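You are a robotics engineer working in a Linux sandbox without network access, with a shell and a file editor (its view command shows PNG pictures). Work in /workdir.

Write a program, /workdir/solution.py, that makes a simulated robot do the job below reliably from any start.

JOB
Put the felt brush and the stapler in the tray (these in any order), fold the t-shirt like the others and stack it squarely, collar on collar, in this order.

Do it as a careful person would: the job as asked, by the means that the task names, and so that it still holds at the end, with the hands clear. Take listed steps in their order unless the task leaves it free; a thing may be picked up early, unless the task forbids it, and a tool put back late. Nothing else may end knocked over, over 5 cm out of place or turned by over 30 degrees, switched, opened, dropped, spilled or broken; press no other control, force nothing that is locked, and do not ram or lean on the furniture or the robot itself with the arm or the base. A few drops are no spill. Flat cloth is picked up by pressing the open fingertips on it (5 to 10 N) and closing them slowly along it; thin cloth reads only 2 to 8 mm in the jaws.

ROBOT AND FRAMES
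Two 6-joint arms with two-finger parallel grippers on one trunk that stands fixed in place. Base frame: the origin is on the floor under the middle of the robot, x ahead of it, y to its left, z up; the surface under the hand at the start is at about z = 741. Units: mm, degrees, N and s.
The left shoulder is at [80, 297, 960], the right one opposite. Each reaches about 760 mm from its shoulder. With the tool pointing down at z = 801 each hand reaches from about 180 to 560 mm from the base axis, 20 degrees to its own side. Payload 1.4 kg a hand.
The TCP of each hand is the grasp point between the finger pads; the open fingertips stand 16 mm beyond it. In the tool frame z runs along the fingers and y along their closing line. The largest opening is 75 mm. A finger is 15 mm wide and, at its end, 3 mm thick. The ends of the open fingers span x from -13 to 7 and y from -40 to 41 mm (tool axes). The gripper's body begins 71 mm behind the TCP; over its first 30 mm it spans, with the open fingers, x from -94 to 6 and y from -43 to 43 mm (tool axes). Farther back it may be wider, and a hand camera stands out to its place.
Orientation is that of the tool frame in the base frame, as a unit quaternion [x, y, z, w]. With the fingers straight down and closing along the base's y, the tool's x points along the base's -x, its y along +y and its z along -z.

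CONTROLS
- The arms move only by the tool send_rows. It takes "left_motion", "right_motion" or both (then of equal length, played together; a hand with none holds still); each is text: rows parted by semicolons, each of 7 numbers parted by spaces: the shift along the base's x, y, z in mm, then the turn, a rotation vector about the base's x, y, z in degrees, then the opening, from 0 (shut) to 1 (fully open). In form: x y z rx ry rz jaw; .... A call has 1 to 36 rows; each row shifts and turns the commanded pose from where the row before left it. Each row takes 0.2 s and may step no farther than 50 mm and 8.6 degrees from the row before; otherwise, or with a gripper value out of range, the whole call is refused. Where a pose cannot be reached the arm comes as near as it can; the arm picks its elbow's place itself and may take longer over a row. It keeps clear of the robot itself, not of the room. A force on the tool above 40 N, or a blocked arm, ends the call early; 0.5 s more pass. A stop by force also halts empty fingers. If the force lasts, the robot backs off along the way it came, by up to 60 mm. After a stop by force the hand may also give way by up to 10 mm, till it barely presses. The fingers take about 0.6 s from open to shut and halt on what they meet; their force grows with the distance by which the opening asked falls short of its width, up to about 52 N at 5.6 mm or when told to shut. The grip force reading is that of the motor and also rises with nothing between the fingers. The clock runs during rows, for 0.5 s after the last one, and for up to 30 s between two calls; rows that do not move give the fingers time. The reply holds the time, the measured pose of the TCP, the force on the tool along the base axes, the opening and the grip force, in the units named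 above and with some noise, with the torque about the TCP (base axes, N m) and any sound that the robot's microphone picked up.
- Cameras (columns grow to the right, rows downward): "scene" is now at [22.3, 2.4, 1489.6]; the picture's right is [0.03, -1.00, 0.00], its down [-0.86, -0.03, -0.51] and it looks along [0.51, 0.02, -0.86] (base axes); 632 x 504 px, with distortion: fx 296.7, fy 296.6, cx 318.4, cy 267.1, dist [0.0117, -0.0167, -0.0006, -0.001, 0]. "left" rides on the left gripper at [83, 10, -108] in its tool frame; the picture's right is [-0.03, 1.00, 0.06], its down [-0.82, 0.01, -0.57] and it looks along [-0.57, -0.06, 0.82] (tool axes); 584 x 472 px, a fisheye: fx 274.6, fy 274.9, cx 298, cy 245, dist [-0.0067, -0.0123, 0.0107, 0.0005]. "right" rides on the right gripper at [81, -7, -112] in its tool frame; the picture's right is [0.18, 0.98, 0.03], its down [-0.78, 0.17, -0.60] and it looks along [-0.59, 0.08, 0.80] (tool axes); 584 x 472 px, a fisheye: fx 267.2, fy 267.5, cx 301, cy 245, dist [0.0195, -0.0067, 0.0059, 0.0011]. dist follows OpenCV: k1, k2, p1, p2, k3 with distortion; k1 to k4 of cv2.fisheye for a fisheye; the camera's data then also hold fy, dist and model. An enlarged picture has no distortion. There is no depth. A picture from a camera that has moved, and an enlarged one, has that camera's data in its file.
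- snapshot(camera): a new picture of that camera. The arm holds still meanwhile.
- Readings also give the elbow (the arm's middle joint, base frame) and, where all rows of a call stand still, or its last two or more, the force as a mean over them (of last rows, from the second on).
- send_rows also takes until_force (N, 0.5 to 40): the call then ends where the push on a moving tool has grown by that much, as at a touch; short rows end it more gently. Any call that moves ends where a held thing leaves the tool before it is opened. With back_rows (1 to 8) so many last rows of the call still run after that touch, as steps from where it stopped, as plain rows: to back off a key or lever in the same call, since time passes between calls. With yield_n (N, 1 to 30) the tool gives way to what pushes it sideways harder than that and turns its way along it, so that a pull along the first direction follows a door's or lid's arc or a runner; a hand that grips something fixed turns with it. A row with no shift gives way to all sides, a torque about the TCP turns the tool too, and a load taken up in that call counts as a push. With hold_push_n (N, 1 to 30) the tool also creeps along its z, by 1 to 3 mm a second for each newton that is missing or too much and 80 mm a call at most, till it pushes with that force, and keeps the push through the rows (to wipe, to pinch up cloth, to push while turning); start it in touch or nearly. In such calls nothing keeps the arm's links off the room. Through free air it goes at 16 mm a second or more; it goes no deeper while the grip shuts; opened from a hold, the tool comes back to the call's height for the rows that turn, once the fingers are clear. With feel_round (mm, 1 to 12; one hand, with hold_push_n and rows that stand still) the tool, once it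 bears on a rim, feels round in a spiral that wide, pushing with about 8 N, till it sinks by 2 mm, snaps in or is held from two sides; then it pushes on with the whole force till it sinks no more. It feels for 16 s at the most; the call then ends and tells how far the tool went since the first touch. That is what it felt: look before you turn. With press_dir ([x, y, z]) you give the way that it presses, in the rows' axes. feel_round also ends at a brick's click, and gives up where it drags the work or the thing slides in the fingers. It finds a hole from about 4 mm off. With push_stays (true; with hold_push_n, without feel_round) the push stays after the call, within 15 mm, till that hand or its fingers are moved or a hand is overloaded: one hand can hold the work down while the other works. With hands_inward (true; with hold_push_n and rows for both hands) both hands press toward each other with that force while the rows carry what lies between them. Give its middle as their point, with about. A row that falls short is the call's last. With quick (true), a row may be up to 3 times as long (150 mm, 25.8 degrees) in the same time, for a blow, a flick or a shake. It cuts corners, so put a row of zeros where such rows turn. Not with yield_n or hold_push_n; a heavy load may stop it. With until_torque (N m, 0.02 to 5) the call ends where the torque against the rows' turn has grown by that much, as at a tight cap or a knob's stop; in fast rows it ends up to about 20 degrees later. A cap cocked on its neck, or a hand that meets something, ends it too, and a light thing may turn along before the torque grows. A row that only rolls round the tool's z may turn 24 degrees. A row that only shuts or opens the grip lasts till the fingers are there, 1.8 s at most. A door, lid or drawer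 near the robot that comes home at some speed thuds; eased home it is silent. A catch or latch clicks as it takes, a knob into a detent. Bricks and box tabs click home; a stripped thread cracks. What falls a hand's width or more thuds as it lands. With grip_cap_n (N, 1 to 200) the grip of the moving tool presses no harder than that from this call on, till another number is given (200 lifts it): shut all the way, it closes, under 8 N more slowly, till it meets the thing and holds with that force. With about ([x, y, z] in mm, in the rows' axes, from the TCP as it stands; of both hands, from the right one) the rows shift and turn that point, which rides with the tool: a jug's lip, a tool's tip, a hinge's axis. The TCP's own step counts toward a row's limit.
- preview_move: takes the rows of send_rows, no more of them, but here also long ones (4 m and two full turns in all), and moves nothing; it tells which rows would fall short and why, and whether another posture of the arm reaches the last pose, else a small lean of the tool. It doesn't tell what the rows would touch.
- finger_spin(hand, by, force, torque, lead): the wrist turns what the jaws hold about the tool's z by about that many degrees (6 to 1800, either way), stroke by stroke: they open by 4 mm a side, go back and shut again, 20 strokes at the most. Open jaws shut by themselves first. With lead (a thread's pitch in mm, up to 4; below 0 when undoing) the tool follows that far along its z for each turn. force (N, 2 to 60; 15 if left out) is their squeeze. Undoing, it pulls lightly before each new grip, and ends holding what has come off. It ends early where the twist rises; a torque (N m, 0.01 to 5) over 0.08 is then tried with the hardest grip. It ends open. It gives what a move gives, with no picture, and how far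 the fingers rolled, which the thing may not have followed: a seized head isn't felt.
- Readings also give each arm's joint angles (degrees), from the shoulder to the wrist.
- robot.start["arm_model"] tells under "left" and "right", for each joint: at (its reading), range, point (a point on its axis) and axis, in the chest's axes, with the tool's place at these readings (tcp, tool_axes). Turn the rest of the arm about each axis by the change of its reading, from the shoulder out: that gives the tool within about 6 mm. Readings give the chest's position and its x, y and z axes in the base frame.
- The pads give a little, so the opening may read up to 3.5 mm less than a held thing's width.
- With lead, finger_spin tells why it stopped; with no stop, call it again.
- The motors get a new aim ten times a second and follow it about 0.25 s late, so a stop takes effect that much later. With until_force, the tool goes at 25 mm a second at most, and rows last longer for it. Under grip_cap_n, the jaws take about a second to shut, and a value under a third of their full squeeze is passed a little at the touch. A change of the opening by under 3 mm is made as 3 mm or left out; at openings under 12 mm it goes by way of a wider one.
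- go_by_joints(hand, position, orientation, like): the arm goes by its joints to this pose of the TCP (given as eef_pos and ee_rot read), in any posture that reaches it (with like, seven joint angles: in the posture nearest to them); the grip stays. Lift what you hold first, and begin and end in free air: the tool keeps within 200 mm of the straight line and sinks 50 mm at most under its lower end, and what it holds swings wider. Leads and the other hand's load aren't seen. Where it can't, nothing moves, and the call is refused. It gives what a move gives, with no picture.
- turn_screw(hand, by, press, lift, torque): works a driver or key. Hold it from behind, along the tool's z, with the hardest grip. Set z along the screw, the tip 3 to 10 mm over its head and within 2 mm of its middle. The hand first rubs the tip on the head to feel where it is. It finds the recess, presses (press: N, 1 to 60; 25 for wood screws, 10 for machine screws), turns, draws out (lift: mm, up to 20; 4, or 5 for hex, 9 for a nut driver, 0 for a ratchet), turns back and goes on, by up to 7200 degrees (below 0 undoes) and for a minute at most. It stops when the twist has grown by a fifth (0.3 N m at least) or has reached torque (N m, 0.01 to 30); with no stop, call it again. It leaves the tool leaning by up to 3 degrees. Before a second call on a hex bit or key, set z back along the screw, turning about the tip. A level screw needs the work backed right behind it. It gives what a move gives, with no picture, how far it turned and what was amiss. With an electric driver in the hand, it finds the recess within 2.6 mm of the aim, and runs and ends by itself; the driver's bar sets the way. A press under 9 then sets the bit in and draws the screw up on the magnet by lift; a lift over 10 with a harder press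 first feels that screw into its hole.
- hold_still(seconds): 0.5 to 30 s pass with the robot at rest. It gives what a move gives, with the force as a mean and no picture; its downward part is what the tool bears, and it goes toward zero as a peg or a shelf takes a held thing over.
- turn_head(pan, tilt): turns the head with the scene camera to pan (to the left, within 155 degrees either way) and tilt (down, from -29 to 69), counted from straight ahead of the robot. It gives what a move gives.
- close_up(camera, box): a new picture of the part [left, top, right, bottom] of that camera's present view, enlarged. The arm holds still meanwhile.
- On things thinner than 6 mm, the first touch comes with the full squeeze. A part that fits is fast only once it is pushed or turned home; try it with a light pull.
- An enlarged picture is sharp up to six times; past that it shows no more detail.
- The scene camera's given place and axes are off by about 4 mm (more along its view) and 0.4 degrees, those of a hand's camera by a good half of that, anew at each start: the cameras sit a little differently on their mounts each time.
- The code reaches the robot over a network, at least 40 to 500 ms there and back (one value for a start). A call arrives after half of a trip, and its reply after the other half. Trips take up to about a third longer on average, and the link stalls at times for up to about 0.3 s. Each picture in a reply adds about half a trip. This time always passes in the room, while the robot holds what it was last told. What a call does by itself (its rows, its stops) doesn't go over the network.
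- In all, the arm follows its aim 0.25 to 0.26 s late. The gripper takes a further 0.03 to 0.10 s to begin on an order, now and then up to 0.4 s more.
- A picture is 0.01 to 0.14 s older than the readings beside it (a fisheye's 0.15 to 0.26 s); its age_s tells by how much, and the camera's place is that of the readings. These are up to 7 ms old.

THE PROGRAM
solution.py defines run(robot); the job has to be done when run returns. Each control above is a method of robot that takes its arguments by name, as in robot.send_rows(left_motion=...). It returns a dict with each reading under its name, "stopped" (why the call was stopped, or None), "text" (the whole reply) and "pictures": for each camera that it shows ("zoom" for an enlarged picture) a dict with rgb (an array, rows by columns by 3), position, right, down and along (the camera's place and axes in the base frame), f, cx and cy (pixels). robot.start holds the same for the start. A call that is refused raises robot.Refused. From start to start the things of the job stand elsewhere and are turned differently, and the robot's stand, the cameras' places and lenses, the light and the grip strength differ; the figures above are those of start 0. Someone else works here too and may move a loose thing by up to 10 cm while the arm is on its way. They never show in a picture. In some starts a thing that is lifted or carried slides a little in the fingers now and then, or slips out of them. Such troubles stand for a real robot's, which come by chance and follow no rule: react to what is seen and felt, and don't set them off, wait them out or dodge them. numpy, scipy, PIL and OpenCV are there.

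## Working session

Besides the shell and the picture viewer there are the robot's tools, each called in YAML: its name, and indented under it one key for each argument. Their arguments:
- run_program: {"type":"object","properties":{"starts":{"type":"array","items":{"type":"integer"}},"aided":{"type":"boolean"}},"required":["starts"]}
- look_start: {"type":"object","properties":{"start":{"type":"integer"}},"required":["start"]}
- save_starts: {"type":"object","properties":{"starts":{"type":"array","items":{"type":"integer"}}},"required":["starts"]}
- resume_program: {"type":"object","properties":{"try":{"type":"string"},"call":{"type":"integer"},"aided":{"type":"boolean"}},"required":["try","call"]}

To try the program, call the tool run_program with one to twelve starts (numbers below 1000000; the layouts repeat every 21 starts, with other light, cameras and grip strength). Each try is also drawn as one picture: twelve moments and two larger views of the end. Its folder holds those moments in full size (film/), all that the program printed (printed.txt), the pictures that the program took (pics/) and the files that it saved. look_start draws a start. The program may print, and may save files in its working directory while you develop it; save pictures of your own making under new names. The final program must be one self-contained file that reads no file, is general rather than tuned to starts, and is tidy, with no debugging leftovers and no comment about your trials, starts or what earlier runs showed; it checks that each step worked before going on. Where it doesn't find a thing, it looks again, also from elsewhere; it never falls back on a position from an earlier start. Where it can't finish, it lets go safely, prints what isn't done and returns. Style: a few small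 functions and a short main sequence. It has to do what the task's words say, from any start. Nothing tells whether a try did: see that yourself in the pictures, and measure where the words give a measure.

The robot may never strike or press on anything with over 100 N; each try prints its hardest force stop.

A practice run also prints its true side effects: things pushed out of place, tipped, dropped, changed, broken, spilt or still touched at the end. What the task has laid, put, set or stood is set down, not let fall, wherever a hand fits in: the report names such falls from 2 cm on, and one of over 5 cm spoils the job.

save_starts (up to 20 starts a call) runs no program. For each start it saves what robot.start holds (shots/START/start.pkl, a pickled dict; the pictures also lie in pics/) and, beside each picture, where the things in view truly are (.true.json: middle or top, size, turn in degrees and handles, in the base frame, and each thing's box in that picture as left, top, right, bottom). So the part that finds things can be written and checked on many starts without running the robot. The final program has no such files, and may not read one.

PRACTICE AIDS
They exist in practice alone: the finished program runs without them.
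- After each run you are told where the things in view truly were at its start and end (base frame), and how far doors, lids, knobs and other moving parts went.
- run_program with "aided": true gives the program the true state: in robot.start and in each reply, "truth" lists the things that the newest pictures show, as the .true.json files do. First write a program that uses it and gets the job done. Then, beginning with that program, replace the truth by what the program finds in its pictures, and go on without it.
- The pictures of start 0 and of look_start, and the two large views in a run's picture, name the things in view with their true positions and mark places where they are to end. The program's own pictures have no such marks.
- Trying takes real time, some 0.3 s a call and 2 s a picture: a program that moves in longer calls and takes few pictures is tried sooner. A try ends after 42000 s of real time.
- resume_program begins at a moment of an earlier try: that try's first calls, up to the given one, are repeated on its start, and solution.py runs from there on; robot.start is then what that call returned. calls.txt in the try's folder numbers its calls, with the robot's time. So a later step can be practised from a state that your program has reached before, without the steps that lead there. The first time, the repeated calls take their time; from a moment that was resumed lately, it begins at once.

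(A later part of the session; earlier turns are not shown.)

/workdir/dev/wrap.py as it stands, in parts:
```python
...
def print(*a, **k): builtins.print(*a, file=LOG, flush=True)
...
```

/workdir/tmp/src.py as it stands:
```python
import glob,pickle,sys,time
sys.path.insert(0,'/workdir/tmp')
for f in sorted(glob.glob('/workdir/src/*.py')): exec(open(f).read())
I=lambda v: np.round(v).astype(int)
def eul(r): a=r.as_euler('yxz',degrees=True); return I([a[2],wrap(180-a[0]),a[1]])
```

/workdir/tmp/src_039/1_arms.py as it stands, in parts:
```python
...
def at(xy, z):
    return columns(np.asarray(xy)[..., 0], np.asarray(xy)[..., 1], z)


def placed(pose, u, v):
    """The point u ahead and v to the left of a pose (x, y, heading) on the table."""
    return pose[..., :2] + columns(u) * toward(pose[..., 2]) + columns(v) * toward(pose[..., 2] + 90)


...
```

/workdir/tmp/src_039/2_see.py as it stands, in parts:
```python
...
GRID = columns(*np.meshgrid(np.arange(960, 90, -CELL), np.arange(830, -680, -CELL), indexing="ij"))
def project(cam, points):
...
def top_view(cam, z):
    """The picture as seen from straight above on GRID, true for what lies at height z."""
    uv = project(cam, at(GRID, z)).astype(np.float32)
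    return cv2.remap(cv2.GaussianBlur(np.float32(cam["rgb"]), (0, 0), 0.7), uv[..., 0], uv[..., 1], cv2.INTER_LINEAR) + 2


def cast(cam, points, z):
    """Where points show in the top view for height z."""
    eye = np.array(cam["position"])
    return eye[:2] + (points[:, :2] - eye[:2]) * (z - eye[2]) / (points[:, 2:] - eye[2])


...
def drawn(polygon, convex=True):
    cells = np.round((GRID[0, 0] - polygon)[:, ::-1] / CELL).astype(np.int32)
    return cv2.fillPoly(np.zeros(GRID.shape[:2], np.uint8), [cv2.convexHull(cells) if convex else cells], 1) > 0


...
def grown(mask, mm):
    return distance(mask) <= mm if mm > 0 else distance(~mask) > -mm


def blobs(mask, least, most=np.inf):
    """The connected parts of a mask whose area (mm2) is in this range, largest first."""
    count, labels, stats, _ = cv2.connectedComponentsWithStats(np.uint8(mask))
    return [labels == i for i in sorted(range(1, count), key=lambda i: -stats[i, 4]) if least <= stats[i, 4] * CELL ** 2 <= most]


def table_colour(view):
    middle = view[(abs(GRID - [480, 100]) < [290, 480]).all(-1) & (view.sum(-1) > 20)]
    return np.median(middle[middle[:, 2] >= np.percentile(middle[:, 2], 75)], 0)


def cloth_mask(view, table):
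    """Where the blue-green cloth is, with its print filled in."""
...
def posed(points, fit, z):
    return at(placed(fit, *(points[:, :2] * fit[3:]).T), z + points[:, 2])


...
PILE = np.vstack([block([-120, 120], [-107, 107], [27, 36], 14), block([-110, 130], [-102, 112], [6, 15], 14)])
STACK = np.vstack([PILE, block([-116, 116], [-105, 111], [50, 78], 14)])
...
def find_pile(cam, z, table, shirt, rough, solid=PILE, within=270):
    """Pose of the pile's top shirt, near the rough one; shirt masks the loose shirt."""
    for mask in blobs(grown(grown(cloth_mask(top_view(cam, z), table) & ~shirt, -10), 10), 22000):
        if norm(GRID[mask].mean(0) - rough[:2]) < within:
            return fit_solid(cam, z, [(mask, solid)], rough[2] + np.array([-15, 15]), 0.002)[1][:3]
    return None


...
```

run_program:
  starts: [1000,1001,1002,1003,1004,1005,1006,1007,1008,1009,1010,1011]

```text
start 1000: the program ran to its end; ended at 352 s after 153 calls; force stops 0; side effects: none; picture: runs/039_start1000/film.png
truly, at the start (base frame, mm): felt brush middle [494.0, -365.0, 762.0], turned -139.0 degrees; tray top [284.0, -362.0, 750.0], turned 85.0 degrees; stapler middle [687.0, 368.0, 760.0], turned -141.0 degrees; t-shirt middle [447.0, 28.0, 748.0], its own corners (two of the hem, then the upper outer ends) [[201.0, 227.0, 747.0], [176.0, -137.0, 748.0], [574.0, -206.0, 758.0], [594.0, 290.0, 747.0]], the middle of its top edge [669.0, 9.0, 747.0], 100% lying open; folded t-shirt middle [417.0, 454.0, 776.0], turned -97.0 degrees; folded t-shirt middle [426.0, 454.0, 755.0], turned -100.0 degrees; tray middle [284.0, -362.0, 758.0], turned -95.0 degrees; stapler arm middle [686.0, 367.0, 785.0], turned to -0.0 degrees (shut 0.0, open 9.0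)
truly, at the end (base frame, mm): felt brush middle [288.0, -382.0, 767.0], turned 177.0 degrees; tray top [284.0, -362.0, 750.0], turned 85.0 degrees; stapler middle [294.0, -328.0, 765.0], turned 176.0 degrees; t-shirt middle [423.0, 449.0, 799.0], its own corners (two of the hem, then the upper outer ends) [[539.0, 472.0, 788.0], [496.0, 426.0, 788.0], [449.0, 497.0, 787.0], [474.0, 421.0, 799.0]], the middle of its top edge [541.0, 411.0, 786.0], 28% lying open; tray middle [284.0, -362.0, 758.0], turned -95.0 degrees; stapler arm middle [292.0, -328.0, 790.0], turned to -0.0 degrees (shut 0.0, open 9.0); folded t-shirt middle [424.0, 446.0, 776.0], turned -101.0 degrees; folded t-shirt middle [432.0, 440.0, 755.0], turned -100.0 degrees
truly, parts that move: stapler arm turns from 0 (shut) to 9 (open) degrees: -0 at the start, -0 to -0 on the way, -0 at the end

start 1001: the program ran to its end; ended at 399 s after 174 calls; force stops 1, the hardest at 47 N; side effects: none; picture: runs/039_start1001/film.png
truly, at the start (base frame, mm): felt brush middle [513.0, -377.0, 754.0], turned -51.0 degrees; tray top [288.0, -357.0, 742.0], turned 76.0 degrees; stapler middle [782.0, 330.0, 754.0], turned -162.0 degrees; t-shirt middle [487.0, 31.0, 739.0], its own corners (two of the hem, then the upper outer ends) [[249.0, 241.0, 739.0], [208.0, -121.0, 740.0], [582.0, -256.0, 740.0], [644.0, 290.0, 740.0]], the middle of its top edge [709.0, 6.0, 739.0], 100% lying open; tray middle [288.0, -357.0, 751.0], turned -104.0 degrees; folded t-shirt middle [471.0, 448.0, 768.0], turned -90.0 degrees; folded t-shirt middle [485.0, 455.0, 747.0], turned -93.0 degrees
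truly, at the end (base frame, mm): felt brush middle [293.0, -383.0, 759.0], turned -13.0 degrees; tray top [288.0, -357.0, 742.0], turned 76.0 degrees; stapler middle [302.0, -332.0, 759.0], turned 166.0 degrees; t-shirt middle [474.0, 441.0, 790.0], its own corners (two of the hem, then the upper outer ends) [[575.0, 451.0, 780.0], [562.0, 394.0, 780.0], [506.0, 488.0, 779.0], [512.0, 444.0, 785.0]], the middle of its top edge [600.0, 420.0, 778.0], 29% lying open; stapler arm middle [300.0, -331.0, 785.0], turned to -0.0 degrees (shut 0.0, open 9.0); tray middle [288.0, -357.0, 751.0], turned -104.0 degrees; folded t-shirt middle [480.0, 444.0, 768.0], turned -97.0 degrees; folded t-shirt middle [485.0, 439.0, 747.0], turned -99.0 degrees
truly, parts that move: stapler arm turns from 0 (shut) to 9 (open) degrees: -0 at the start, -0 to -0 on the way, -0 at the end

start 1002: the program ran to its end; ended at 389 s after 173 calls; force stops 0; side effects: none; picture: runs/039_start1002/film.png
truly, at the start (base frame, mm): felt brush middle [532.0, -402.0, 755.0], turned 22.0 degrees; tray top [265.0, -404.0, 743.0], turned 88.0 degrees; stapler middle [616.0, 319.0, 754.0], turned -177.0 degrees; t-shirt middle [457.0, -16.0, 742.0], its own corners (two of the hem, then the upper outer ends) [[405.0, 54.0, 757.0], [171.0, -158.0, 742.0], [545.0, -299.0, 741.0], [609.0, 246.0, 741.0]], the middle of its top edge [674.0, -38.0, 740.0], 95% lying open; folded t-shirt middle [352.0, 367.0, 769.0], turned -98.0 degrees; folded t-shirt middle [362.0, 368.0, 749.0], turned -100.0 degrees; tray middle [265.0, -404.0, 752.0], turned -92.0 degrees; stapler arm middle [614.0, 319.0, 779.0], turned to -0.0 degrees (shut 0.0, open 9.0)
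truly, at the end (base frame, mm): felt brush middle [265.0, -425.0, 760.0], turned -4.0 degrees; tray top [265.0, -404.0, 743.0], turned 88.0 degrees; stapler middle [263.0, -373.0, 759.0], turned 178.0 degrees; t-shirt middle [345.0, 365.0, 791.0], its own corners (two of the hem, then the upper outer ends) [[436.0, 375.0, 781.0], [454.0, 312.0, 781.0], [389.0, 405.0, 781.0], [381.0, 350.0, 785.0]], the middle of its top edge [472.0, 365.0, 777.0], 30% lying open; stapler arm middle [262.0, -373.0, 784.0], turned to -0.0 degrees (shut 0.0, open 9.0); tray middle [265.0, -404.0, 752.0], turned -92.0 degrees; folded t-shirt middle [349.0, 361.0, 769.0], turned -90.0 degrees; folded t-shirt middle [365.0, 364.0, 749.0], turned -88.0 degrees
truly, parts that move: stapler arm turns from 0 (shut) to 9 (open) degrees: -0 at the start, -0 to -0 on the way, -0 at the end

start 1003: the program ran to its end; ended at 436 s after 202 calls; force stops 1, the hardest at 40 N; side effects: none; picture: runs/039_start1003/film.png
truly, at the start (base frame, mm): felt brush middle [565.0, -353.0, 754.0], turned -7.0 degrees; tray top [359.0, -362.0, 742.0], turned 94.0 degrees; stapler middle [606.0, 424.0, 754.0], turned -133.0 degrees; t-shirt middle [469.0, 34.0, 740.0], its own corners (two of the hem, then the upper outer ends) [[203.0, 206.0, 739.0], [217.0, -158.0, 740.0], [607.0, -236.0, 740.0], [586.0, 313.0, 740.0]], the middle of its top edge [693.0, 42.0, 739.0], 100% lying open; folded t-shirt middle [347.0, 418.0, 768.0], turned -110.0 degrees; folded t-shirt middle [357.0, 422.0, 748.0], turned -113.0 degrees; tray middle [359.0, -362.0, 751.0], turned -86.0 degrees; stapler arm middle [604.0, 423.0, 781.0], turned to -0.0 degrees (shut 0.0, open 9.0)
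truly, at the end (base frame, mm): felt brush middle [384.0, -385.0, 759.0], turned 1.0 degrees; tray top [359.0, -362.0, 742.0], turned 94.0 degrees; stapler middle [364.0, -325.0, 759.0], turned -175.0 degrees; t-shirt middle [332.0, 435.0, 790.0], its own corners (two of the hem, then the upper outer ends) [[451.0, 467.0, 780.0], [410.0, 445.0, 780.0], [338.0, 469.0, 780.0], [362.0, 403.0, 793.0]], the middle of its top edge [454.0, 402.0, 772.0], 28% lying open; folded t-shirt middle [327.0, 431.0, 768.0], turned -102.0 degrees; folded t-shirt middle [340.0, 423.0, 748.0], turned -104.0 degrees; tray middle [359.0, -362.0, 751.0], turned -86.0 degrees; stapler arm middle [363.0, -325.0, 786.0], turned to -0.0 degrees (shut 0.0, open 9.0)
truly, parts that move: stapler arm turns from 0 (shut) to 9 (open) degrees: -0 at the start, -0 to -0 on the way, -0 at the end

start 1004: the program ran to its end; ended at 375 s after 185 calls; force stops 0; side effects: none; picture: runs/039_start1004/film.png
truly, at the start (base frame, mm): felt brush middle [496.0, -263.0, 751.0], turned -75.0 degrees; tray top [321.0, -313.0, 740.0], turned 102.0 degrees; stapler middle [639.0, 417.0, 750.0], turned 172.0 degrees; t-shirt middle [427.0, 102.0, 738.0], its own corners (two of the hem, then the upper outer ends) [[294.0, 167.0, 750.0], [178.0, -96.0, 737.0], [571.0, -161.0, 738.0], [531.0, 386.0, 737.0]], the middle of its top edge [648.0, 120.0, 736.0], 100% lying open; folded t-shirt middle [257.0, 479.0, 766.0], turned -92.0 degrees; folded t-shirt middle [267.0, 477.0, 745.0], turned -94.0 degrees; tray middle [321.0, -313.0, 749.0], turned -78.0 degrees; stapler arm middle [638.0, 417.0, 775.0], turned to -0.0 degrees (shut 0.0, open 9.0)
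truly, at the end (base frame, mm): felt brush middle [324.0, -334.0, 756.0], turned -160.0 degrees; tray top [321.0, -313.0, 740.0], turned 102.0 degrees; stapler middle [317.0, -284.0, 755.0], turned -167.0 degrees; t-shirt middle [282.0, 474.0, 787.0], its own corners (two of the hem, then the upper outer ends) [[366.0, 509.0, 777.0], [391.0, 439.0, 777.0], [304.0, 511.0, 778.0], [325.0, 460.0, 781.0]], the middle of its top edge [412.0, 490.0, 773.0], 32% lying open; folded t-shirt middle [289.0, 471.0, 766.0], turned -80.0 degrees; folded t-shirt middle [302.0, 474.0, 745.0], turned -77.0 degrees; stapler arm middle [316.0, -284.0, 780.0], turned to -0.0 degrees (shut 0.0, open 9.0); tray middle [321.0, -313.0, 749.0], turned -78.0 degrees
truly, parts that move: stapler arm turns from 0 (shut) to 9 (open) degrees: -0 at the start, -0 to -0 on the way, -0 at the end

start 1005: the program ran to its end; ended at 375 s after 173 calls; force stops 0; side effects: none; picture: runs/039_start1005/film.png
truly, at the start (base frame, mm): felt brush middle [574.0, -305.0, 760.0], turned 167.0 degrees; tray top [340.0, -326.0, 750.0], turned 85.0 degrees; stapler middle [681.0, 455.0, 760.0], turned -112.0 degrees; t-shirt middle [501.0, 53.0, 748.0], its own corners (two of the hem, then the upper outer ends) [[367.0, 83.0, 762.0], [222.0, -97.0, 747.0], [598.0, -228.0, 747.0], [651.0, 318.0, 747.0]], the middle of its top edge [722.0, 36.0, 746.0], 97% lying open; tray middle [340.0, -326.0, 759.0], turned -95.0 degrees; folded t-shirt middle [494.0, 483.0, 776.0], turned -105.0 degrees; folded t-shirt middle [503.0, 477.0, 755.0], turned -107.0 degrees
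truly, at the end (base frame, mm): felt brush middle [355.0, -345.0, 766.0], turned 176.0 degrees; tray top [340.0, -326.0, 750.0], turned 85.0 degrees; stapler middle [348.0, -292.0, 766.0], turned 177.0 degrees; t-shirt middle [490.0, 473.0, 798.0], its own corners (two of the hem, then the upper outer ends) [[601.0, 473.0, 787.0], [576.0, 451.0, 787.0], [524.0, 504.0, 787.0], [519.0, 445.0, 801.0]], the middle of its top edge [610.0, 429.0, 788.0], 29% lying open; tray middle [340.0, -326.0, 759.0], turned -95.0 degrees; stapler arm middle [347.0, -292.0, 790.0], turned to -0.0 degrees (shut 0.0, open 9.0); folded t-shirt middle [490.0, 472.0, 776.0], turned -110.0 degrees; folded t-shirt middle [495.0, 461.0, 755.0], turned -112.0 degrees
truly, parts that move: stapler arm turns from 0 (shut) to 9 (open) degrees: -0 at the start, -0 to -0 on the way, -0 at the end

start 1006: the program ran to its end; ended at 388 s after 176 calls; force stops 1, the hardest at 48 N; side effects: none; picture: runs/039_start1006/film.png
truly, at the start (base frame, mm): felt brush middle [597.0, -273.0, 757.0], turned 92.0 degrees; tray top [294.0, -349.0, 745.0], turned 103.0 degrees; stapler middle [512.0, 428.0, 756.0], turned -79.0 degrees; t-shirt middle [436.0, 59.0, 744.0], its own corners (two of the hem, then the upper outer ends) [[367.0, 157.0, 759.0], [172.0, -119.0, 745.0], [560.0, -211.0, 742.0], [554.0, 338.0, 743.0]], the middle of its top edge [654.0, 64.0, 742.0], 95% lying open; folded t-shirt middle [321.0, 465.0, 771.0], turned -90.0 degrees; folded t-shirt middle [330.0, 467.0, 750.0], turned -93.0 degrees; tray middle [294.0, -349.0, 754.0], turned -77.0 degrees; stapler arm middle [512.0, 427.0, 781.0], turned to -0.0 degrees (shut 0.0, open 9.0)
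truly, at the end (base frame, mm): felt brush middle [312.0, -376.0, 762.0], turned -168.0 degrees; tray top [294.0, -349.0, 745.0], turned 103.0 degrees; stapler middle [291.0, -324.0, 761.0], turned -166.0 degrees; t-shirt middle [327.0, 461.0, 794.0], its own corners (two of the hem, then the upper outer ends) [[420.0, 475.0, 783.0], [425.0, 436.0, 783.0], [327.0, 499.0, 783.0], [372.0, 436.0, 795.0]], the middle of its top edge [455.0, 450.0, 780.0], 29% lying open; folded t-shirt middle [332.0, 456.0, 771.0], turned -92.0 degrees; folded t-shirt middle [340.0, 452.0, 750.0], turned -94.0 degrees; stapler arm middle [290.0, -324.0, 786.0], turned to -0.0 degrees (shut 0.0, open 9.0); tray middle [294.0, -349.0, 754.0], turned -77.0 degrees
truly, parts that move: stapler arm turns from 0 (shut) to 9 (open) degrees: -0 at the start, -0 to -0 on the way, -0 at the end

start 1007: the program ran to its end; ended at 399 s after 184 calls; force stops 0; side effects: none; picture: runs/039_start1007/film.png
truly, at the start (base frame, mm): felt brush middle [577.0, -383.0, 759.0], turned 130.0 degrees; tray top [294.0, -423.0, 747.0], turned 85.0 degrees; stapler middle [532.0, 402.0, 758.0], turned -103.0 degrees; t-shirt middle [444.0, -33.0, 744.0], its own corners (two of the hem, then the upper outer ends) [[185.0, 150.0, 744.0], [246.0, -142.0, 757.0], [569.0, -308.0, 744.0], [573.0, 240.0, 744.0]], the middle of its top edge [668.0, -35.0, 744.0], 100% lying open; folded t-shirt middle [313.0, 334.0, 773.0], turned -83.0 degrees; folded t-shirt middle [325.0, 345.0, 752.0], turned -86.0 degrees; tray middle [294.0, -423.0, 756.0], turned -95.0 degrees; stapler arm middle [531.0, 401.0, 783.0], turned to -0.0 degrees (shut 0.0, open 9.0)
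truly, at the end (base frame, mm): felt brush middle [300.0, -453.0, 764.0], turned 175.0 degrees; tray top [294.0, -423.0, 747.0], turned 85.0 degrees; stapler middle [300.0, -396.0, 763.0], turned -4.0 degrees; t-shirt middle [325.0, 331.0, 795.0], its own corners (two of the hem, then the upper outer ends) [[410.0, 380.0, 785.0], [390.0, 343.0, 788.0], [348.0, 385.0, 785.0], [370.0, 333.0, 791.0]], the middle of its top edge [456.0, 351.0, 786.0], 30% lying open; stapler arm middle [302.0, -396.0, 789.0], turned to -0.0 degrees (shut 0.0, open 9.0); tray middle [294.0, -423.0, 756.0], turned -95.0 degrees; folded t-shirt middle [335.0, 334.0, 773.0], turned -79.0 degrees; folded t-shirt middle [351.0, 335.0, 752.0], turned -79.0 degrees
truly, parts that move: stapler arm turns from 0 (shut) to 9 (open) degrees: -0 at the start, -0 to -0 on the way, -0 at the end

start 1008: the program ran to its end; ended at 389 s after 151 calls; force stops 1, the hardest at 40 N; side effects: none; picture: runs/039_start1008/film.png
truly, at the start (base frame, mm): felt brush middle [469.0, -278.0, 758.0], turned 26.0 degrees; tray top [276.0, -249.0, 746.0], turned 84.0 degrees; stapler middle [596.0, 554.0, 756.0], turned -151.0 degrees; t-shirt middle [444.0, 127.0, 744.0], its own corners (two of the hem, then the upper outer ends) [[192.0, 322.0, 743.0], [333.0, 53.0, 763.0], [549.0, -156.0, 743.0], [585.0, 391.0, 743.0]], the middle of its top edge [663.0, 110.0, 743.0], 98% lying open; folded t-shirt middle [331.0, 526.0, 772.0], turned -85.0 degrees; folded t-shirt middle [343.0, 537.0, 751.0], turned -88.0 degrees; tray middle [276.0, -249.0, 756.0], turned -96.0 degrees; stapler arm middle [595.0, 553.0, 780.0], turned to -0.0 degrees (shut 0.0, open 9.0)
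truly, at the end (base frame, mm): felt brush middle [289.0, -269.0, 764.0], turned -8.0 degrees; tray top [276.0, -249.0, 746.0], turned 84.0 degrees; stapler middle [291.0, -219.0, 762.0], turned 171.0 degrees; t-shirt middle [336.0, 547.0, 795.0], its own corners (two of the hem, then the upper outer ends) [[428.0, 608.0, 784.0], [428.0, 563.0, 784.0], [326.0, 570.0, 783.0], [383.0, 559.0, 801.0]], the middle of its top edge [462.0, 552.0, 785.0], 28% lying open; folded t-shirt middle [341.0, 541.0, 772.0], turned -81.0 degrees; folded t-shirt middle [353.0, 545.0, 751.0], turned -82.0 degrees; tray middle [276.0, -249.0, 756.0], turned -96.0 degrees; stapler arm middle [289.0, -219.0, 786.0], turned to -0.0 degrees (shut 0.0, open 9.0)
truly, parts that move: stapler arm turns from 0 (shut) to 9 (open) degrees: -0 at the start, -0 to -0 on the way, -0 at the end

start 1009: the program ran to its end; ended at 304 s after 142 calls; force stops 0; side effects: none; picture: runs/039_start1009/film.png
truly, at the start (base frame, mm): felt brush middle [534.0, -299.0, 761.0], turned -70.0 degrees; tray top [372.0, -332.0, 749.0], turned 93.0 degrees; stapler middle [724.0, 380.0, 761.0], turned -60.0 degrees; t-shirt middle [488.0, 69.0, 747.0], its own corners (two of the hem, then the upper outer ends) [[213.0, 228.0, 746.0], [245.0, -136.0, 747.0], [638.0, -194.0, 747.0], [590.0, 353.0, 747.0]], the middle of its top edge [711.0, 88.0, 746.0], 100% lying open; folded t-shirt middle [382.0, 477.0, 775.0], turned -68.0 degrees; folded t-shirt middle [390.0, 491.0, 755.0], turned -70.0 degrees; tray middle [372.0, -332.0, 758.0], turned -87.0 degrees
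truly, at the end (base frame, mm): felt brush middle [385.0, -366.0, 766.0], turned 1.0 degrees; tray top [372.0, -332.0, 749.0], turned 93.0 degrees; stapler middle [370.0, -304.0, 766.0], turned 3.0 degrees; t-shirt middle [386.0, 470.0, 798.0], its own corners (two of the hem, then the upper outer ends) [[469.0, 511.0, 787.0], [492.0, 460.0, 787.0], [391.0, 515.0, 787.0], [426.0, 485.0, 790.0]], the middle of its top edge [514.0, 496.0, 784.0], 30% lying open; folded t-shirt middle [394.0, 471.0, 775.0], turned -75.0 degrees; folded t-shirt middle [404.0, 477.0, 755.0], turned -76.0 degrees; stapler arm middle [371.0, -304.0, 793.0], turned to -0.0 degrees (shut 0.0, open 9.0); tray middle [372.0, -332.0, 758.0], turned -87.0 degrees
truly, parts that move: stapler arm turns from 0 (shut) to 9 (open) degrees: -0 at the start, -0 to -0 on the way, -0 at the end

start 1010: the program ran to its end; ended at 356 s after 161 calls; force stops 0; side effects: none; picture: runs/039_start1010/film.png
truly, at the start (base frame, mm): felt brush middle [531.0, -294.0, 765.0], turned 9.0 degrees; tray top [347.0, -273.0, 753.0], turned 87.0 degrees; stapler middle [674.0, 476.0, 764.0], turned 3.0 degrees; t-shirt middle [471.0, 135.0, 751.0], its own corners (two of the hem, then the upper outer ends) [[213.0, 314.0, 750.0], [214.0, -48.0, 750.0], [516.0, -34.0, 767.0], [600.0, 406.0, 750.0]], the middle of its top edge [694.0, 130.0, 750.0], 99% lying open; folded t-shirt middle [333.0, 468.0, 779.0], turned -82.0 degrees; folded t-shirt middle [344.0, 479.0, 759.0], turned -84.0 degrees; tray middle [347.0, -273.0, 763.0], turned -93.0 degrees
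truly, at the end (base frame, mm): felt brush middle [357.0, -295.0, 771.0], turned 2.0 degrees; tray top [347.0, -274.0, 753.0], turned 87.0 degrees; stapler middle [343.0, -241.0, 769.0], turned -1.0 degrees; t-shirt middle [349.0, 471.0, 802.0], its own corners (two of the hem, then the upper outer ends) [[450.0, 506.0, 791.0], [450.0, 468.0, 791.0], [355.0, 519.0, 791.0], [404.0, 456.0, 802.0]], the middle of its top edge [468.0, 481.0, 789.0], 28% lying open; folded t-shirt middle [349.0, 468.0, 779.0], turned -85.0 degrees; folded t-shirt middle [360.0, 473.0, 759.0], turned -85.0 degrees; tray middle [347.0, -274.0, 763.0], turned -93.0 degrees; stapler arm middle [344.0, -241.0, 795.0], turned to -0.0 degrees (shut 0.0, open 9.0)
truly, parts that move: stapler arm turns from 0 (shut) to 9 (open) degrees: -0 at the start, -0 to -0 on the way, -0 at the end

start 1011: the program ran to its end; ended at 367 s after 153 calls; force stops 1, the hardest at 40 N; side effects: none; picture: runs/039_start1011/film.png
truly, at the start (base frame, mm): felt brush middle [545.0, -384.0, 766.0], turned 74.0 degrees; tray top [282.0, -345.0, 753.0], turned 72.0 degrees; stapler middle [709.0, 410.0, 763.0], turned -69.0 degrees; t-shirt middle [456.0, 47.0, 750.0], its own corners (two of the hem, then the upper outer ends) [[217.0, 256.0, 750.0], [179.0, -107.0, 751.0], [553.0, -240.0, 751.0], [612.0, 306.0, 751.0]], the middle of its top edge [679.0, 23.0, 750.0], 100% lying open; tray middle [282.0, -345.0, 761.0], turned -108.0 degrees
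truly, at the end (base frame, mm): felt brush middle [284.0, -376.0, 771.0], turned 164.0 degrees; tray top [282.0, -345.0, 753.0], turned 72.0 degrees; stapler middle [291.0, -320.0, 768.0], turned -16.0 degrees; t-shirt middle [414.0, 477.0, 801.0], its own corners (two of the hem, then the upper outer ends) [[522.0, 485.0, 791.0], [509.0, 443.0, 791.0], [437.0, 519.0, 791.0], [443.0, 446.0, 794.0]], the middle of its top edge [538.0, 464.0, 791.0], 29% lying open; stapler arm middle [292.0, -320.0, 792.0], turned to -0.0 degrees (shut 0.0, open 9.0); tray middle [282.0, -345.0, 761.0], turned -108.0 degrees; folded t-shirt middle [421.0, 476.0, 779.0], turned -94.0 degrees; folded t-shirt middle [429.0, 473.0, 758.0], turned -95.0 degrees
truly, parts that move: stapler arm turns from 0 (shut) to 9 (open) degrees: -0 at the start, -0 to -0 on the way, -0 at the end
```

```bash
cd /workdir; wc -c runs/039*/printed.txt | tail -13; cat runs/039*/printed.txt; ls runs/039_start1000/pics | tail -12; ls runs/039_start1000/film; cat $(ls runs/039_start1000/pics/*zoom*.json | tail -1) | head -c 600
```

```text
0 runs/039_start1000/printed.txt
0 runs/039_start1001/printed.txt
0 runs/039_start1002/printed.txt
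0 runs/039_start1003/printed.txt
0 runs/039_start1004/printed.txt
0 runs/039_start1005/printed.txt
0 runs/039_start1006/printed.txt
0 runs/039_start1007/printed.txt
0 runs/039_start1008/printed.txt
0 runs/039_start1009/printed.txt
0 runs/039_start1010/printed.txt
0 runs/039_start1011/printed.txt
0 total
132_left.json
132_left.png
155_scene.json
155_scene.png
156_zoom.json
156_zoom.png
166_scene.json
166_scene.png
176_scene.json
176_scene.png
186_scene.json
186_scene.png
00_0s.png
01_16s.png
02_43s.png
03_62s.png
04_83s.png
05_118s.png
06_139s.png
07_185s.png
08_216s.png
09_267s.png
10_352s.png
11_352s.png
{"position": [18.9, -0.0, 1486.1], "right": [-0.0001, -1.0, 0.0], "down": [-0.8834, 0.0001, -0.4686], "along": [0.4686, -0.0001, -0.8834], "f": 1212.3, "cx": 692.3, "cy": 234.5, "age_s": 0.129}
```

```bash
cd /workdir && cat > tmp/pc.py <<'E'
"""pc.py RUN: clean runs; packet after the fold over the pile's outline (seen just before), and the last scene picture"""
import sys,glob,json
exec(open('/workdir/tmp/src.py').read())
from PIL import Image, ImageDraw
def load(f): return dict({k:np.array(v) if isinstance(v,list) else v for k,v in json.load(open(f[:-3]+'json')).items()},rgb=np.array(Image.open(f).convert('RGB')))
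S=300; R=165; ims=[]
def rect(c,P,h,S):
    u,v=np.meshgrid(np.linspace(R,-R,S),np.linspace(R,-R,S),indexing='ij'); uv=project(c,at(placed(P,u,v),h)).astype(np.float32)
    return cv2.remap(c['rgb'],uv[...,0],uv[...,1],cv2.INTER_CUBIC),u,v
def show(J): return Image.fromarray(np.uint8(np.clip(J*(125/np.median(J[len(J)//3:-len(J)//3,len(J)//3:-len(J)//3,1])),0,255)))
for d in sorted(glob.glob('/workdir/runs/%s_start*'%sys.argv[1])):
    F=sorted(glob.glob(d+'/pics/*.png')); i=max(k for k,f in enumerate(F) if 'zoom' in f); sc=[f for f in F[:i] if 'scene' in f]
    before,after,zoom,end=load(sc[-2]),load(sc[-1]),load(F[i]),load([f for f in F if 'scene' in f][-1]); z=740
    t=table_colour(top_view(after,z)); none=np.zeros(GRID.shape[:2],bool)
    Q=find_pile(after,z,t,none,np.array([410,265,72.]),STACK)
    P=find_pile(before,z,t,~grown(drawn(cast(before,posed(PILE,np.array([*Q,1,1]),z),z)),16),Q)
    J,u,v=rect(zoom,P,z+68,S); m=blobs(cloth_mask(np.float32(J)+2,table_colour(top_view(zoom,z))),0)[0]
    e=[np.median([u[:,k][m[:,k]].max() for k in range(S) if abs(v[0,k])<90]),np.median([u[:,k][m[:,k]].min() for k in range(S) if abs(v[0,k])<80]),np.median([v[k][m[k]].max() for k in range(S) if abs(u[k,0])<90]),np.median([v[k][m[k]].min() for k in range(S) if abs(u[k,0])<90])]
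    print(d[-4:],'outline far/near/left/right',I(e),'extreme',I([u[m].max(),u[m].min(),v[m].max(),v[m].min()]))
    W=Image.new('RGB',(S+160,S)); W.paste(show(J),(0,0)); D=ImageDraw.Draw(W); px=lambda u,v:((R-v)*S/2/R,(R-u)*S/2/R)
    D.rectangle([*px(122,107.5),*px(-122,-107.5)],outline='yellow'); D.text((3,3),d[-9:],fill='red')
    E=find_pile(end,z,t,none,np.array([380,470,0.]),STACK); W.paste(show(rect(end,E,z+68,160)[0]),(S,70)); ims.append(W)
W=Image.new('RGB',(460*3,S*((len(ims)+2)//3)))
for k,i in enumerate(ims): W.paste(i,(460*(k%3),S*(k//3)))
W.save('/workdir/tmp/a.png')
E
python3 tmp/pc.py 039
```

```text
1000 outline far/near/left/right [ 111 -132  118  -98] extreme [ 121 -134  122 -103]
1001 outline far/near/left/right [ 105 -125  116 -100] extreme [ 114 -127  124 -107]
1002 outline far/near/left/right [ 113 -124  120 -101] extreme [ 127 -126  127 -104]
1003 outline far/near/left/right [ 111 -121  120  -90] extreme [ 134 -125  125  -99]
1004 outline far/near/left/right [ 111 -129  115 -105] extreme [ 125 -132  122 -109]
1005 outline far/near/left/right [ 116 -127  116  -97] extreme [ 137 -131  121 -105]
1006 outline far/near/left/right [ 111 -124  120  -97] extreme [ 135 -127  126 -109]
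1007 outline far/near/left/right [ 109 -133  119 -104] extreme [ 118 -137  124 -109]
1008 outline far/near/left/right [ 112 -129  113  -93] extreme [ 127 -132  120 -103]
1009 outline far/near/left/right [ 108 -135  121 -105] extreme [ 120 -137  127 -112]
1010 outline far/near/left/right [ 111 -130  121  -94] extreme [ 125 -133  125 -100]
1011 outline far/near/left/right [ 112 -131  125 -107] extreme [ 121 -135  132 -111]
```

View /workdir/tmp/a.png

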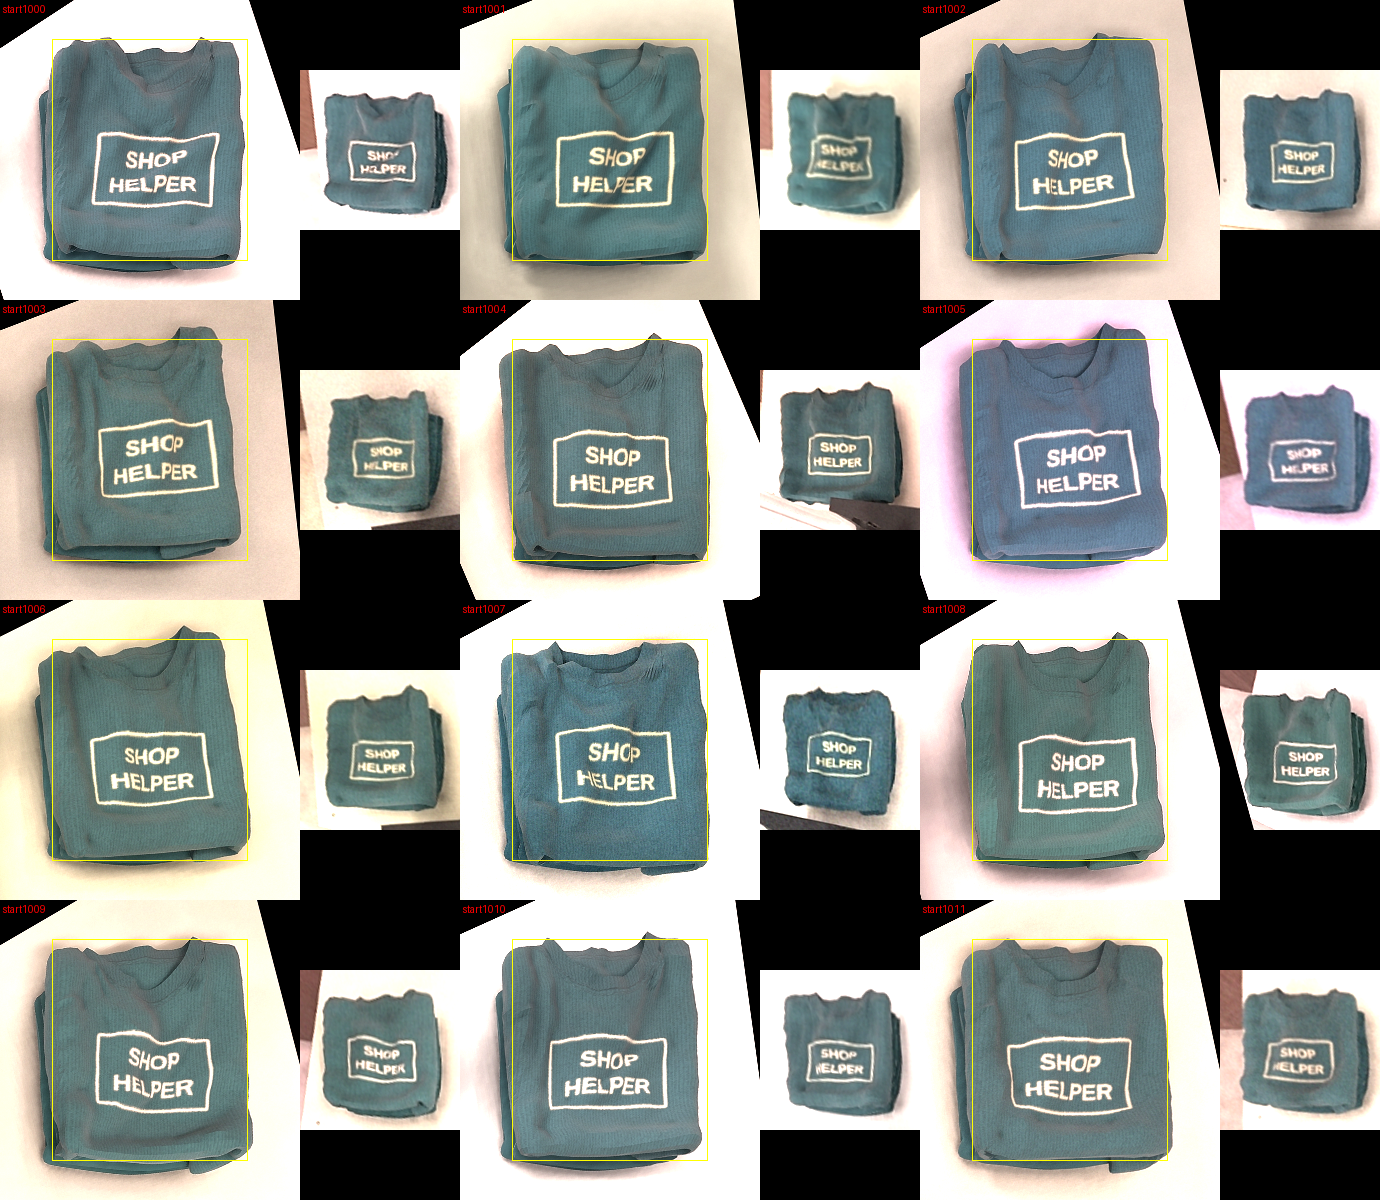

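```bash
cd /workdir && cp solution.py tmp/solution_039.py && python3 - <<'E'
import pickle,glob
c=pickle.load(open(sorted(glob.glob('/workdir/runs/036_start456/cam*.pkl'))[-1],'rb'))
for t in c['truth']:
    if 'shirt' in t['name']: print(t)
E
cat > tmp/flap.py <<'E'
"""flap.py RUN starts: near edge of the packet after the fold, enlarged, rectified at two heights"""
import sys,glob,json
exec(open('/workdir/tmp/src.py').read())
from PIL import Image, ImageDraw
def load(f): return dict({k:np.array(v) if isinstance(v,list) else v for k,v in json.load(open(f[:-3]+'json')).items()},rgb=np.array(Image.open(f).convert('RGB')))
ims=[]; K=1.7
for d in sorted(glob.glob('/workdir/runs/%s_start*'%sys.argv[1])):
    if sys.argv[2:] and d.split('start')[1] not in sys.argv[2:]: continue
    F=sorted(glob.glob(d+'/pics/*.png')); j=max(k for k,f in enumerate(F) if 'left' in f)
    try: i=min(k for k,f in enumerate(F) if 'zoom' in f and k>j)
    except ValueError: continue
    before,after,zoom=load([f for f in F[:j] if 'scene' in f][-1]),load([f for f in F[:i] if 'scene' in f][-1]),load(F[i]); z=740
    t=table_colour(top_view(after,z)); none=np.zeros(GRID.shape[:2],bool)
    Q=find_pile(after,z,t,none,np.array([410,265,72.]),STACK)
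    P=find_pile(before,z,t,~grown(drawn(cast(before,posed(PILE,np.array([*Q,1,1]),z),z)),16),Q)
    u,v=np.meshgrid(np.arange(-65,-155,-1/K),np.arange(135,-135,-1/K),indexing='ij'); uv=project(zoom,at(placed(P,u,v),z+55)).astype(np.float32)
    J=cv2.remap(zoom['rgb'],uv[...,0],uv[...,1],cv2.INTER_CUBIC); J=Image.fromarray(np.uint8(np.clip(J*(165/np.median(J[:60,100:-100,1])),0,255))); D=ImageDraw.Draw(J)
    for uu in range(-100,-150,-10):
        y=(-65-uu)*K; D.line([J.width-22,y,J.width,y],fill='red'); D.line([0,y,14,y],fill='red')
        for x in range(30,J.width,25): D.point([x,y],fill='yellow')
    D.text((3,3),d[-4:],fill='red'); ims.append(J)
w,h=ims[0].size; W=Image.new('RGB',(w*3,h*((len(ims)+2)//3)))
for k,i in enumerate(ims): W.paste(i,(w*(k%3),h*(k//3)))
W.save('/workdir/tmp/a.png')
E
python3 tmp/flap.py '03[69]'
```

```text
{'name': 't-shirt', 'centre': [332.0, 358.0, 792.0], 'corners': [[231.0, 456.0, 801.0], [208.0, 262.0, 788.0], [466.0, 272.0, 784.0], [450.0, 458.0, 807.0]], 'top_z': 817.0, 'own_corners': [[445.0, 394.0, 781.0], [395.0, 365.0, 781.0], [331.0, 395.0, 781.0], [379.0, 348.0, 799.0]], 'lies_open': 0.28, 'neck': [464.0, 346.0, 781.0]}
{'name': 'folded t-shirt', 'centre': [342.0, 357.0, 769.0], 'size': [215.0, 244.0, 21.0], 'yaw': -89.0, 'tilt': 0, 'foot_top_z': [759.0, 780.0]}
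{'name': 'folded t-shirt', 'centre': [356.0, 360.0, 749.0], 'size': [215.0, 244.0, 21.0], 'yaw': -90.0, 'tilt': 0, 'foot_top_z': [737.0, 761.0]}
```

View /workdir/tmp/a.png

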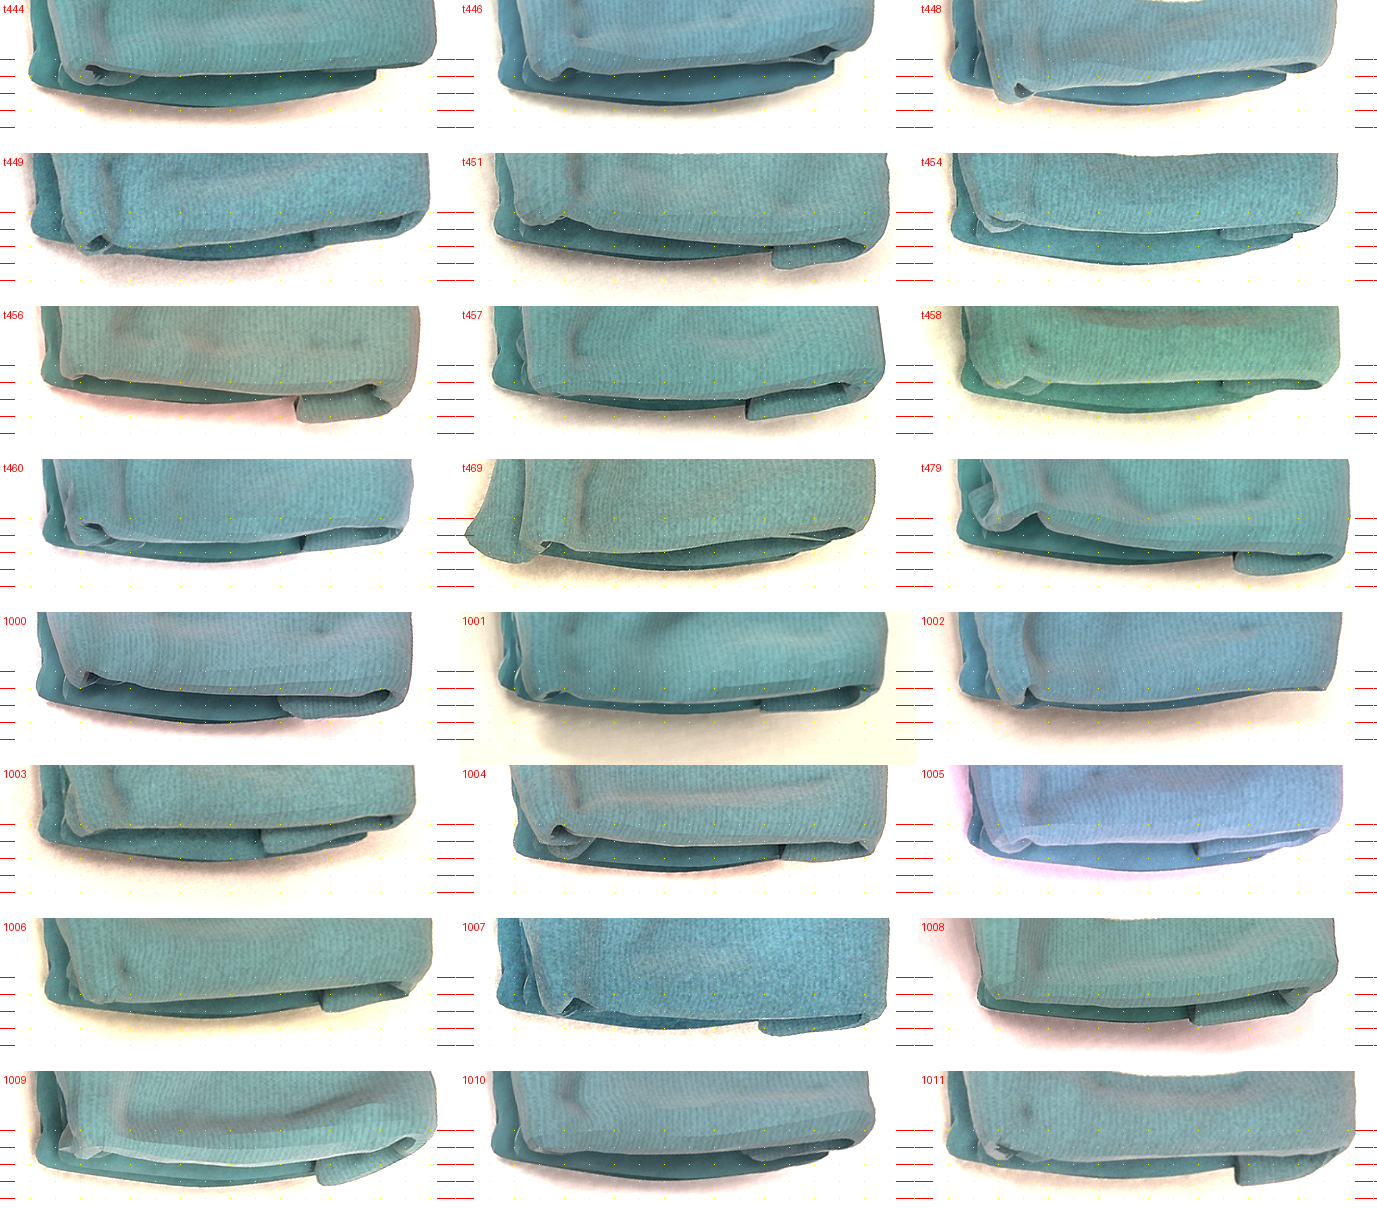

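```bash
cd /workdir; for d in runs/03[56]_*; do echo -n "${d: -3} "; awk '/^> pinch/{p=1;s=""} p&&/send_/{n=split($0,a," w"); w=""; for(i=2;i<=n;i++) w=w" "a[i]+0; if (a[2]+0<20 && w!=last) s=s" |"w; last=w} /^< pinch/{p=0; printf "%s  %s %s ;; ", s, $3, $4}' $d/log.txt; echo; done; grep -h 'hand_error' runs/036_start469/log.txt
```

```text
420  | 15.6 16 | 5.1 2.4 | 3.4 | 4.8 3.1  {l:742.2, r:748.6} ;;  | 6.1 6.5 | 5.1 6.5  {r:755.9, l:753.1} ;; 
421  | 16.3 15.5 | 3.7 3.3  {l:744.5, r:746.8} ;;  | 5.5 6.7  {r:752.1, l:749.6} ;; 
422  | 16.3 16.3 | 3.3 3.3  {l:749.0, r:752.4} ;;  | 5.9 5.5 | 5.5 5.5  {r:760.4, l:751.5} ;; 
424  | 15.8 16.1 | 4 3.3 | 4 3.1  {l:737.2, r:736.9} ;;  | 5.5 5.5  {r:743.4, l:744.3} ;; 
426  | 15.6 16.3 | 3.7 3.7 | 3.7 3.4  {l:743.4, r:745.4} ;;  | 6.8 7.5  {r:750.0, l:749.5} ;; 
429  | 16.3 15.8 | 4.1 4.4 | 3.9 4.4  {l:732.4, r:737.2} ;;  | 5.3 6.1 | 5.1 6  {r:744.3, l:735.8} ;; 
431  | 16 15.5 | 3.4 3.7  {l:737.0, r:734.6} ;;  | 6.2 7.2 | 6.1 7  {r:741.9, l:740.6} ;; 
432  | 15.8 16.2 | 3.6 3.2  {l:746.7, r:753.0} ;;  | 6.1 6.5  {r:765.4, l:750.2} ;; 
434  | 16 16.4 | 3.2 3.6 | 3.2 3.4  {l:738.2, r:737.4} ;;  | 6.1 6.7 | 5.9 6.7  {r:743.2, l:743.3} ;; 
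437 
438  | 16 16.4 | 4 3.6  {l:745.0, r:747.2} ;;  | 5 6.2 | 5 6  {r:757.1, l:751.5} ;; 
440  | 16.3 15.8 | 4 3.3 | 3.7 3.3  {l:743.3, r:743.0} ;;  | 6.6 6.8 | 6.4 6.8  {r:746.0, l:747.0} ;; 
444  | 16.5 15.7 | 3.4 3.1  {l:750.2, r:752.6} ;;  | 6.4 6.2 | 6.2 5.9  {r:757.1, l:750.8} ;; 
446  | 15.6 15.9 | 3 3.9 | 3 3.7  {l:742.8, r:743.2} ;;  | 5.3 4.8  {r:750.4, l:743.1} ;; 
448  | 15.6 16.4 | 8.1 1.8 | 3.1 | 3.1 3.1  {l:750.8, r:750.3} ;;  | 5.7 6 | 5.7 5.5  {r:753.0, l:752.3} ;; 
449  | 15.8 15.6 | 3.4 3.4  {l:732.2, r:742.5} ;;  | 6 6.8 | 5.2 6.6  {r:748.4, l:735.7} ;; 
451  | 15.8 16.3 | 3.5 3.7 | 3.4 3.7  {l:739.7, r:741.6} ;;  | 7 4.6 | 6.8 4.6  {r:745.2, l:745.0} ;; 
454  | 16.2 16.2 | 3.3 3.6  {l:745.0, r:747.6} ;;  | 6.6 5.7  {r:753.5, l:750.5} ;; 
456  | 16.4 15.8 | 3.4 3.7  {l:741.1, r:740.9} ;;  | 5 7.1  {r:747.6, l:744.0} ;; 
457  | 15.8 15.6 | 3 3.4  {l:738.4, r:743.5} ;;  | 5.1 5.1 | 5.1 4.9  {r:752.8, l:744.6} ;; 
458  | 15.5 15.8 | 5 4 | 3.2 3.6  {l:737.0, r:742.1} ;;  | 6.1 6.5  {r:746.4, l:737.8} ;; 
460  | 16 15.6 | 3.1 2.7  {l:741.6, r:745.2} ;;  | 5.5 6.6  {r:750.2, l:747.9} ;; 
469  | 16.2 16.2 | 3.1 3.2  {l:750.3, r:749.6} ;;  | 6.1 6.5 | 6 6.5  {r:753.3, l:751.9} ;; 
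479  | 16.2 16.2 | 3.3 3.6  {l:737.1, r:740.9} ;;  | 5.3 6.3  {r:745.3, l:737.6} ;; 
= hand_error [0.3 5.8 -8.5 1.6 4.5 -0.1] cpu0.1
= hand_error [2.5 5.3 -4.8 -4.1 -0.4 3.8] cpu0.1
= hand_error [5.0 2.4 1.6 -1.9 -1.4 2.2] cpu0.1
= hand_error [-1.5 -4.5 -0.0 -1.3 3.4 -0.9] cpu0.1
= hand_error [8.1 3.1 -3.4 -2.3 -1.8 2.8] cpu0.1
= hand_error [-5.6 12.9 -1.5 3.2 1.2 -1.2] cpu0.1
```

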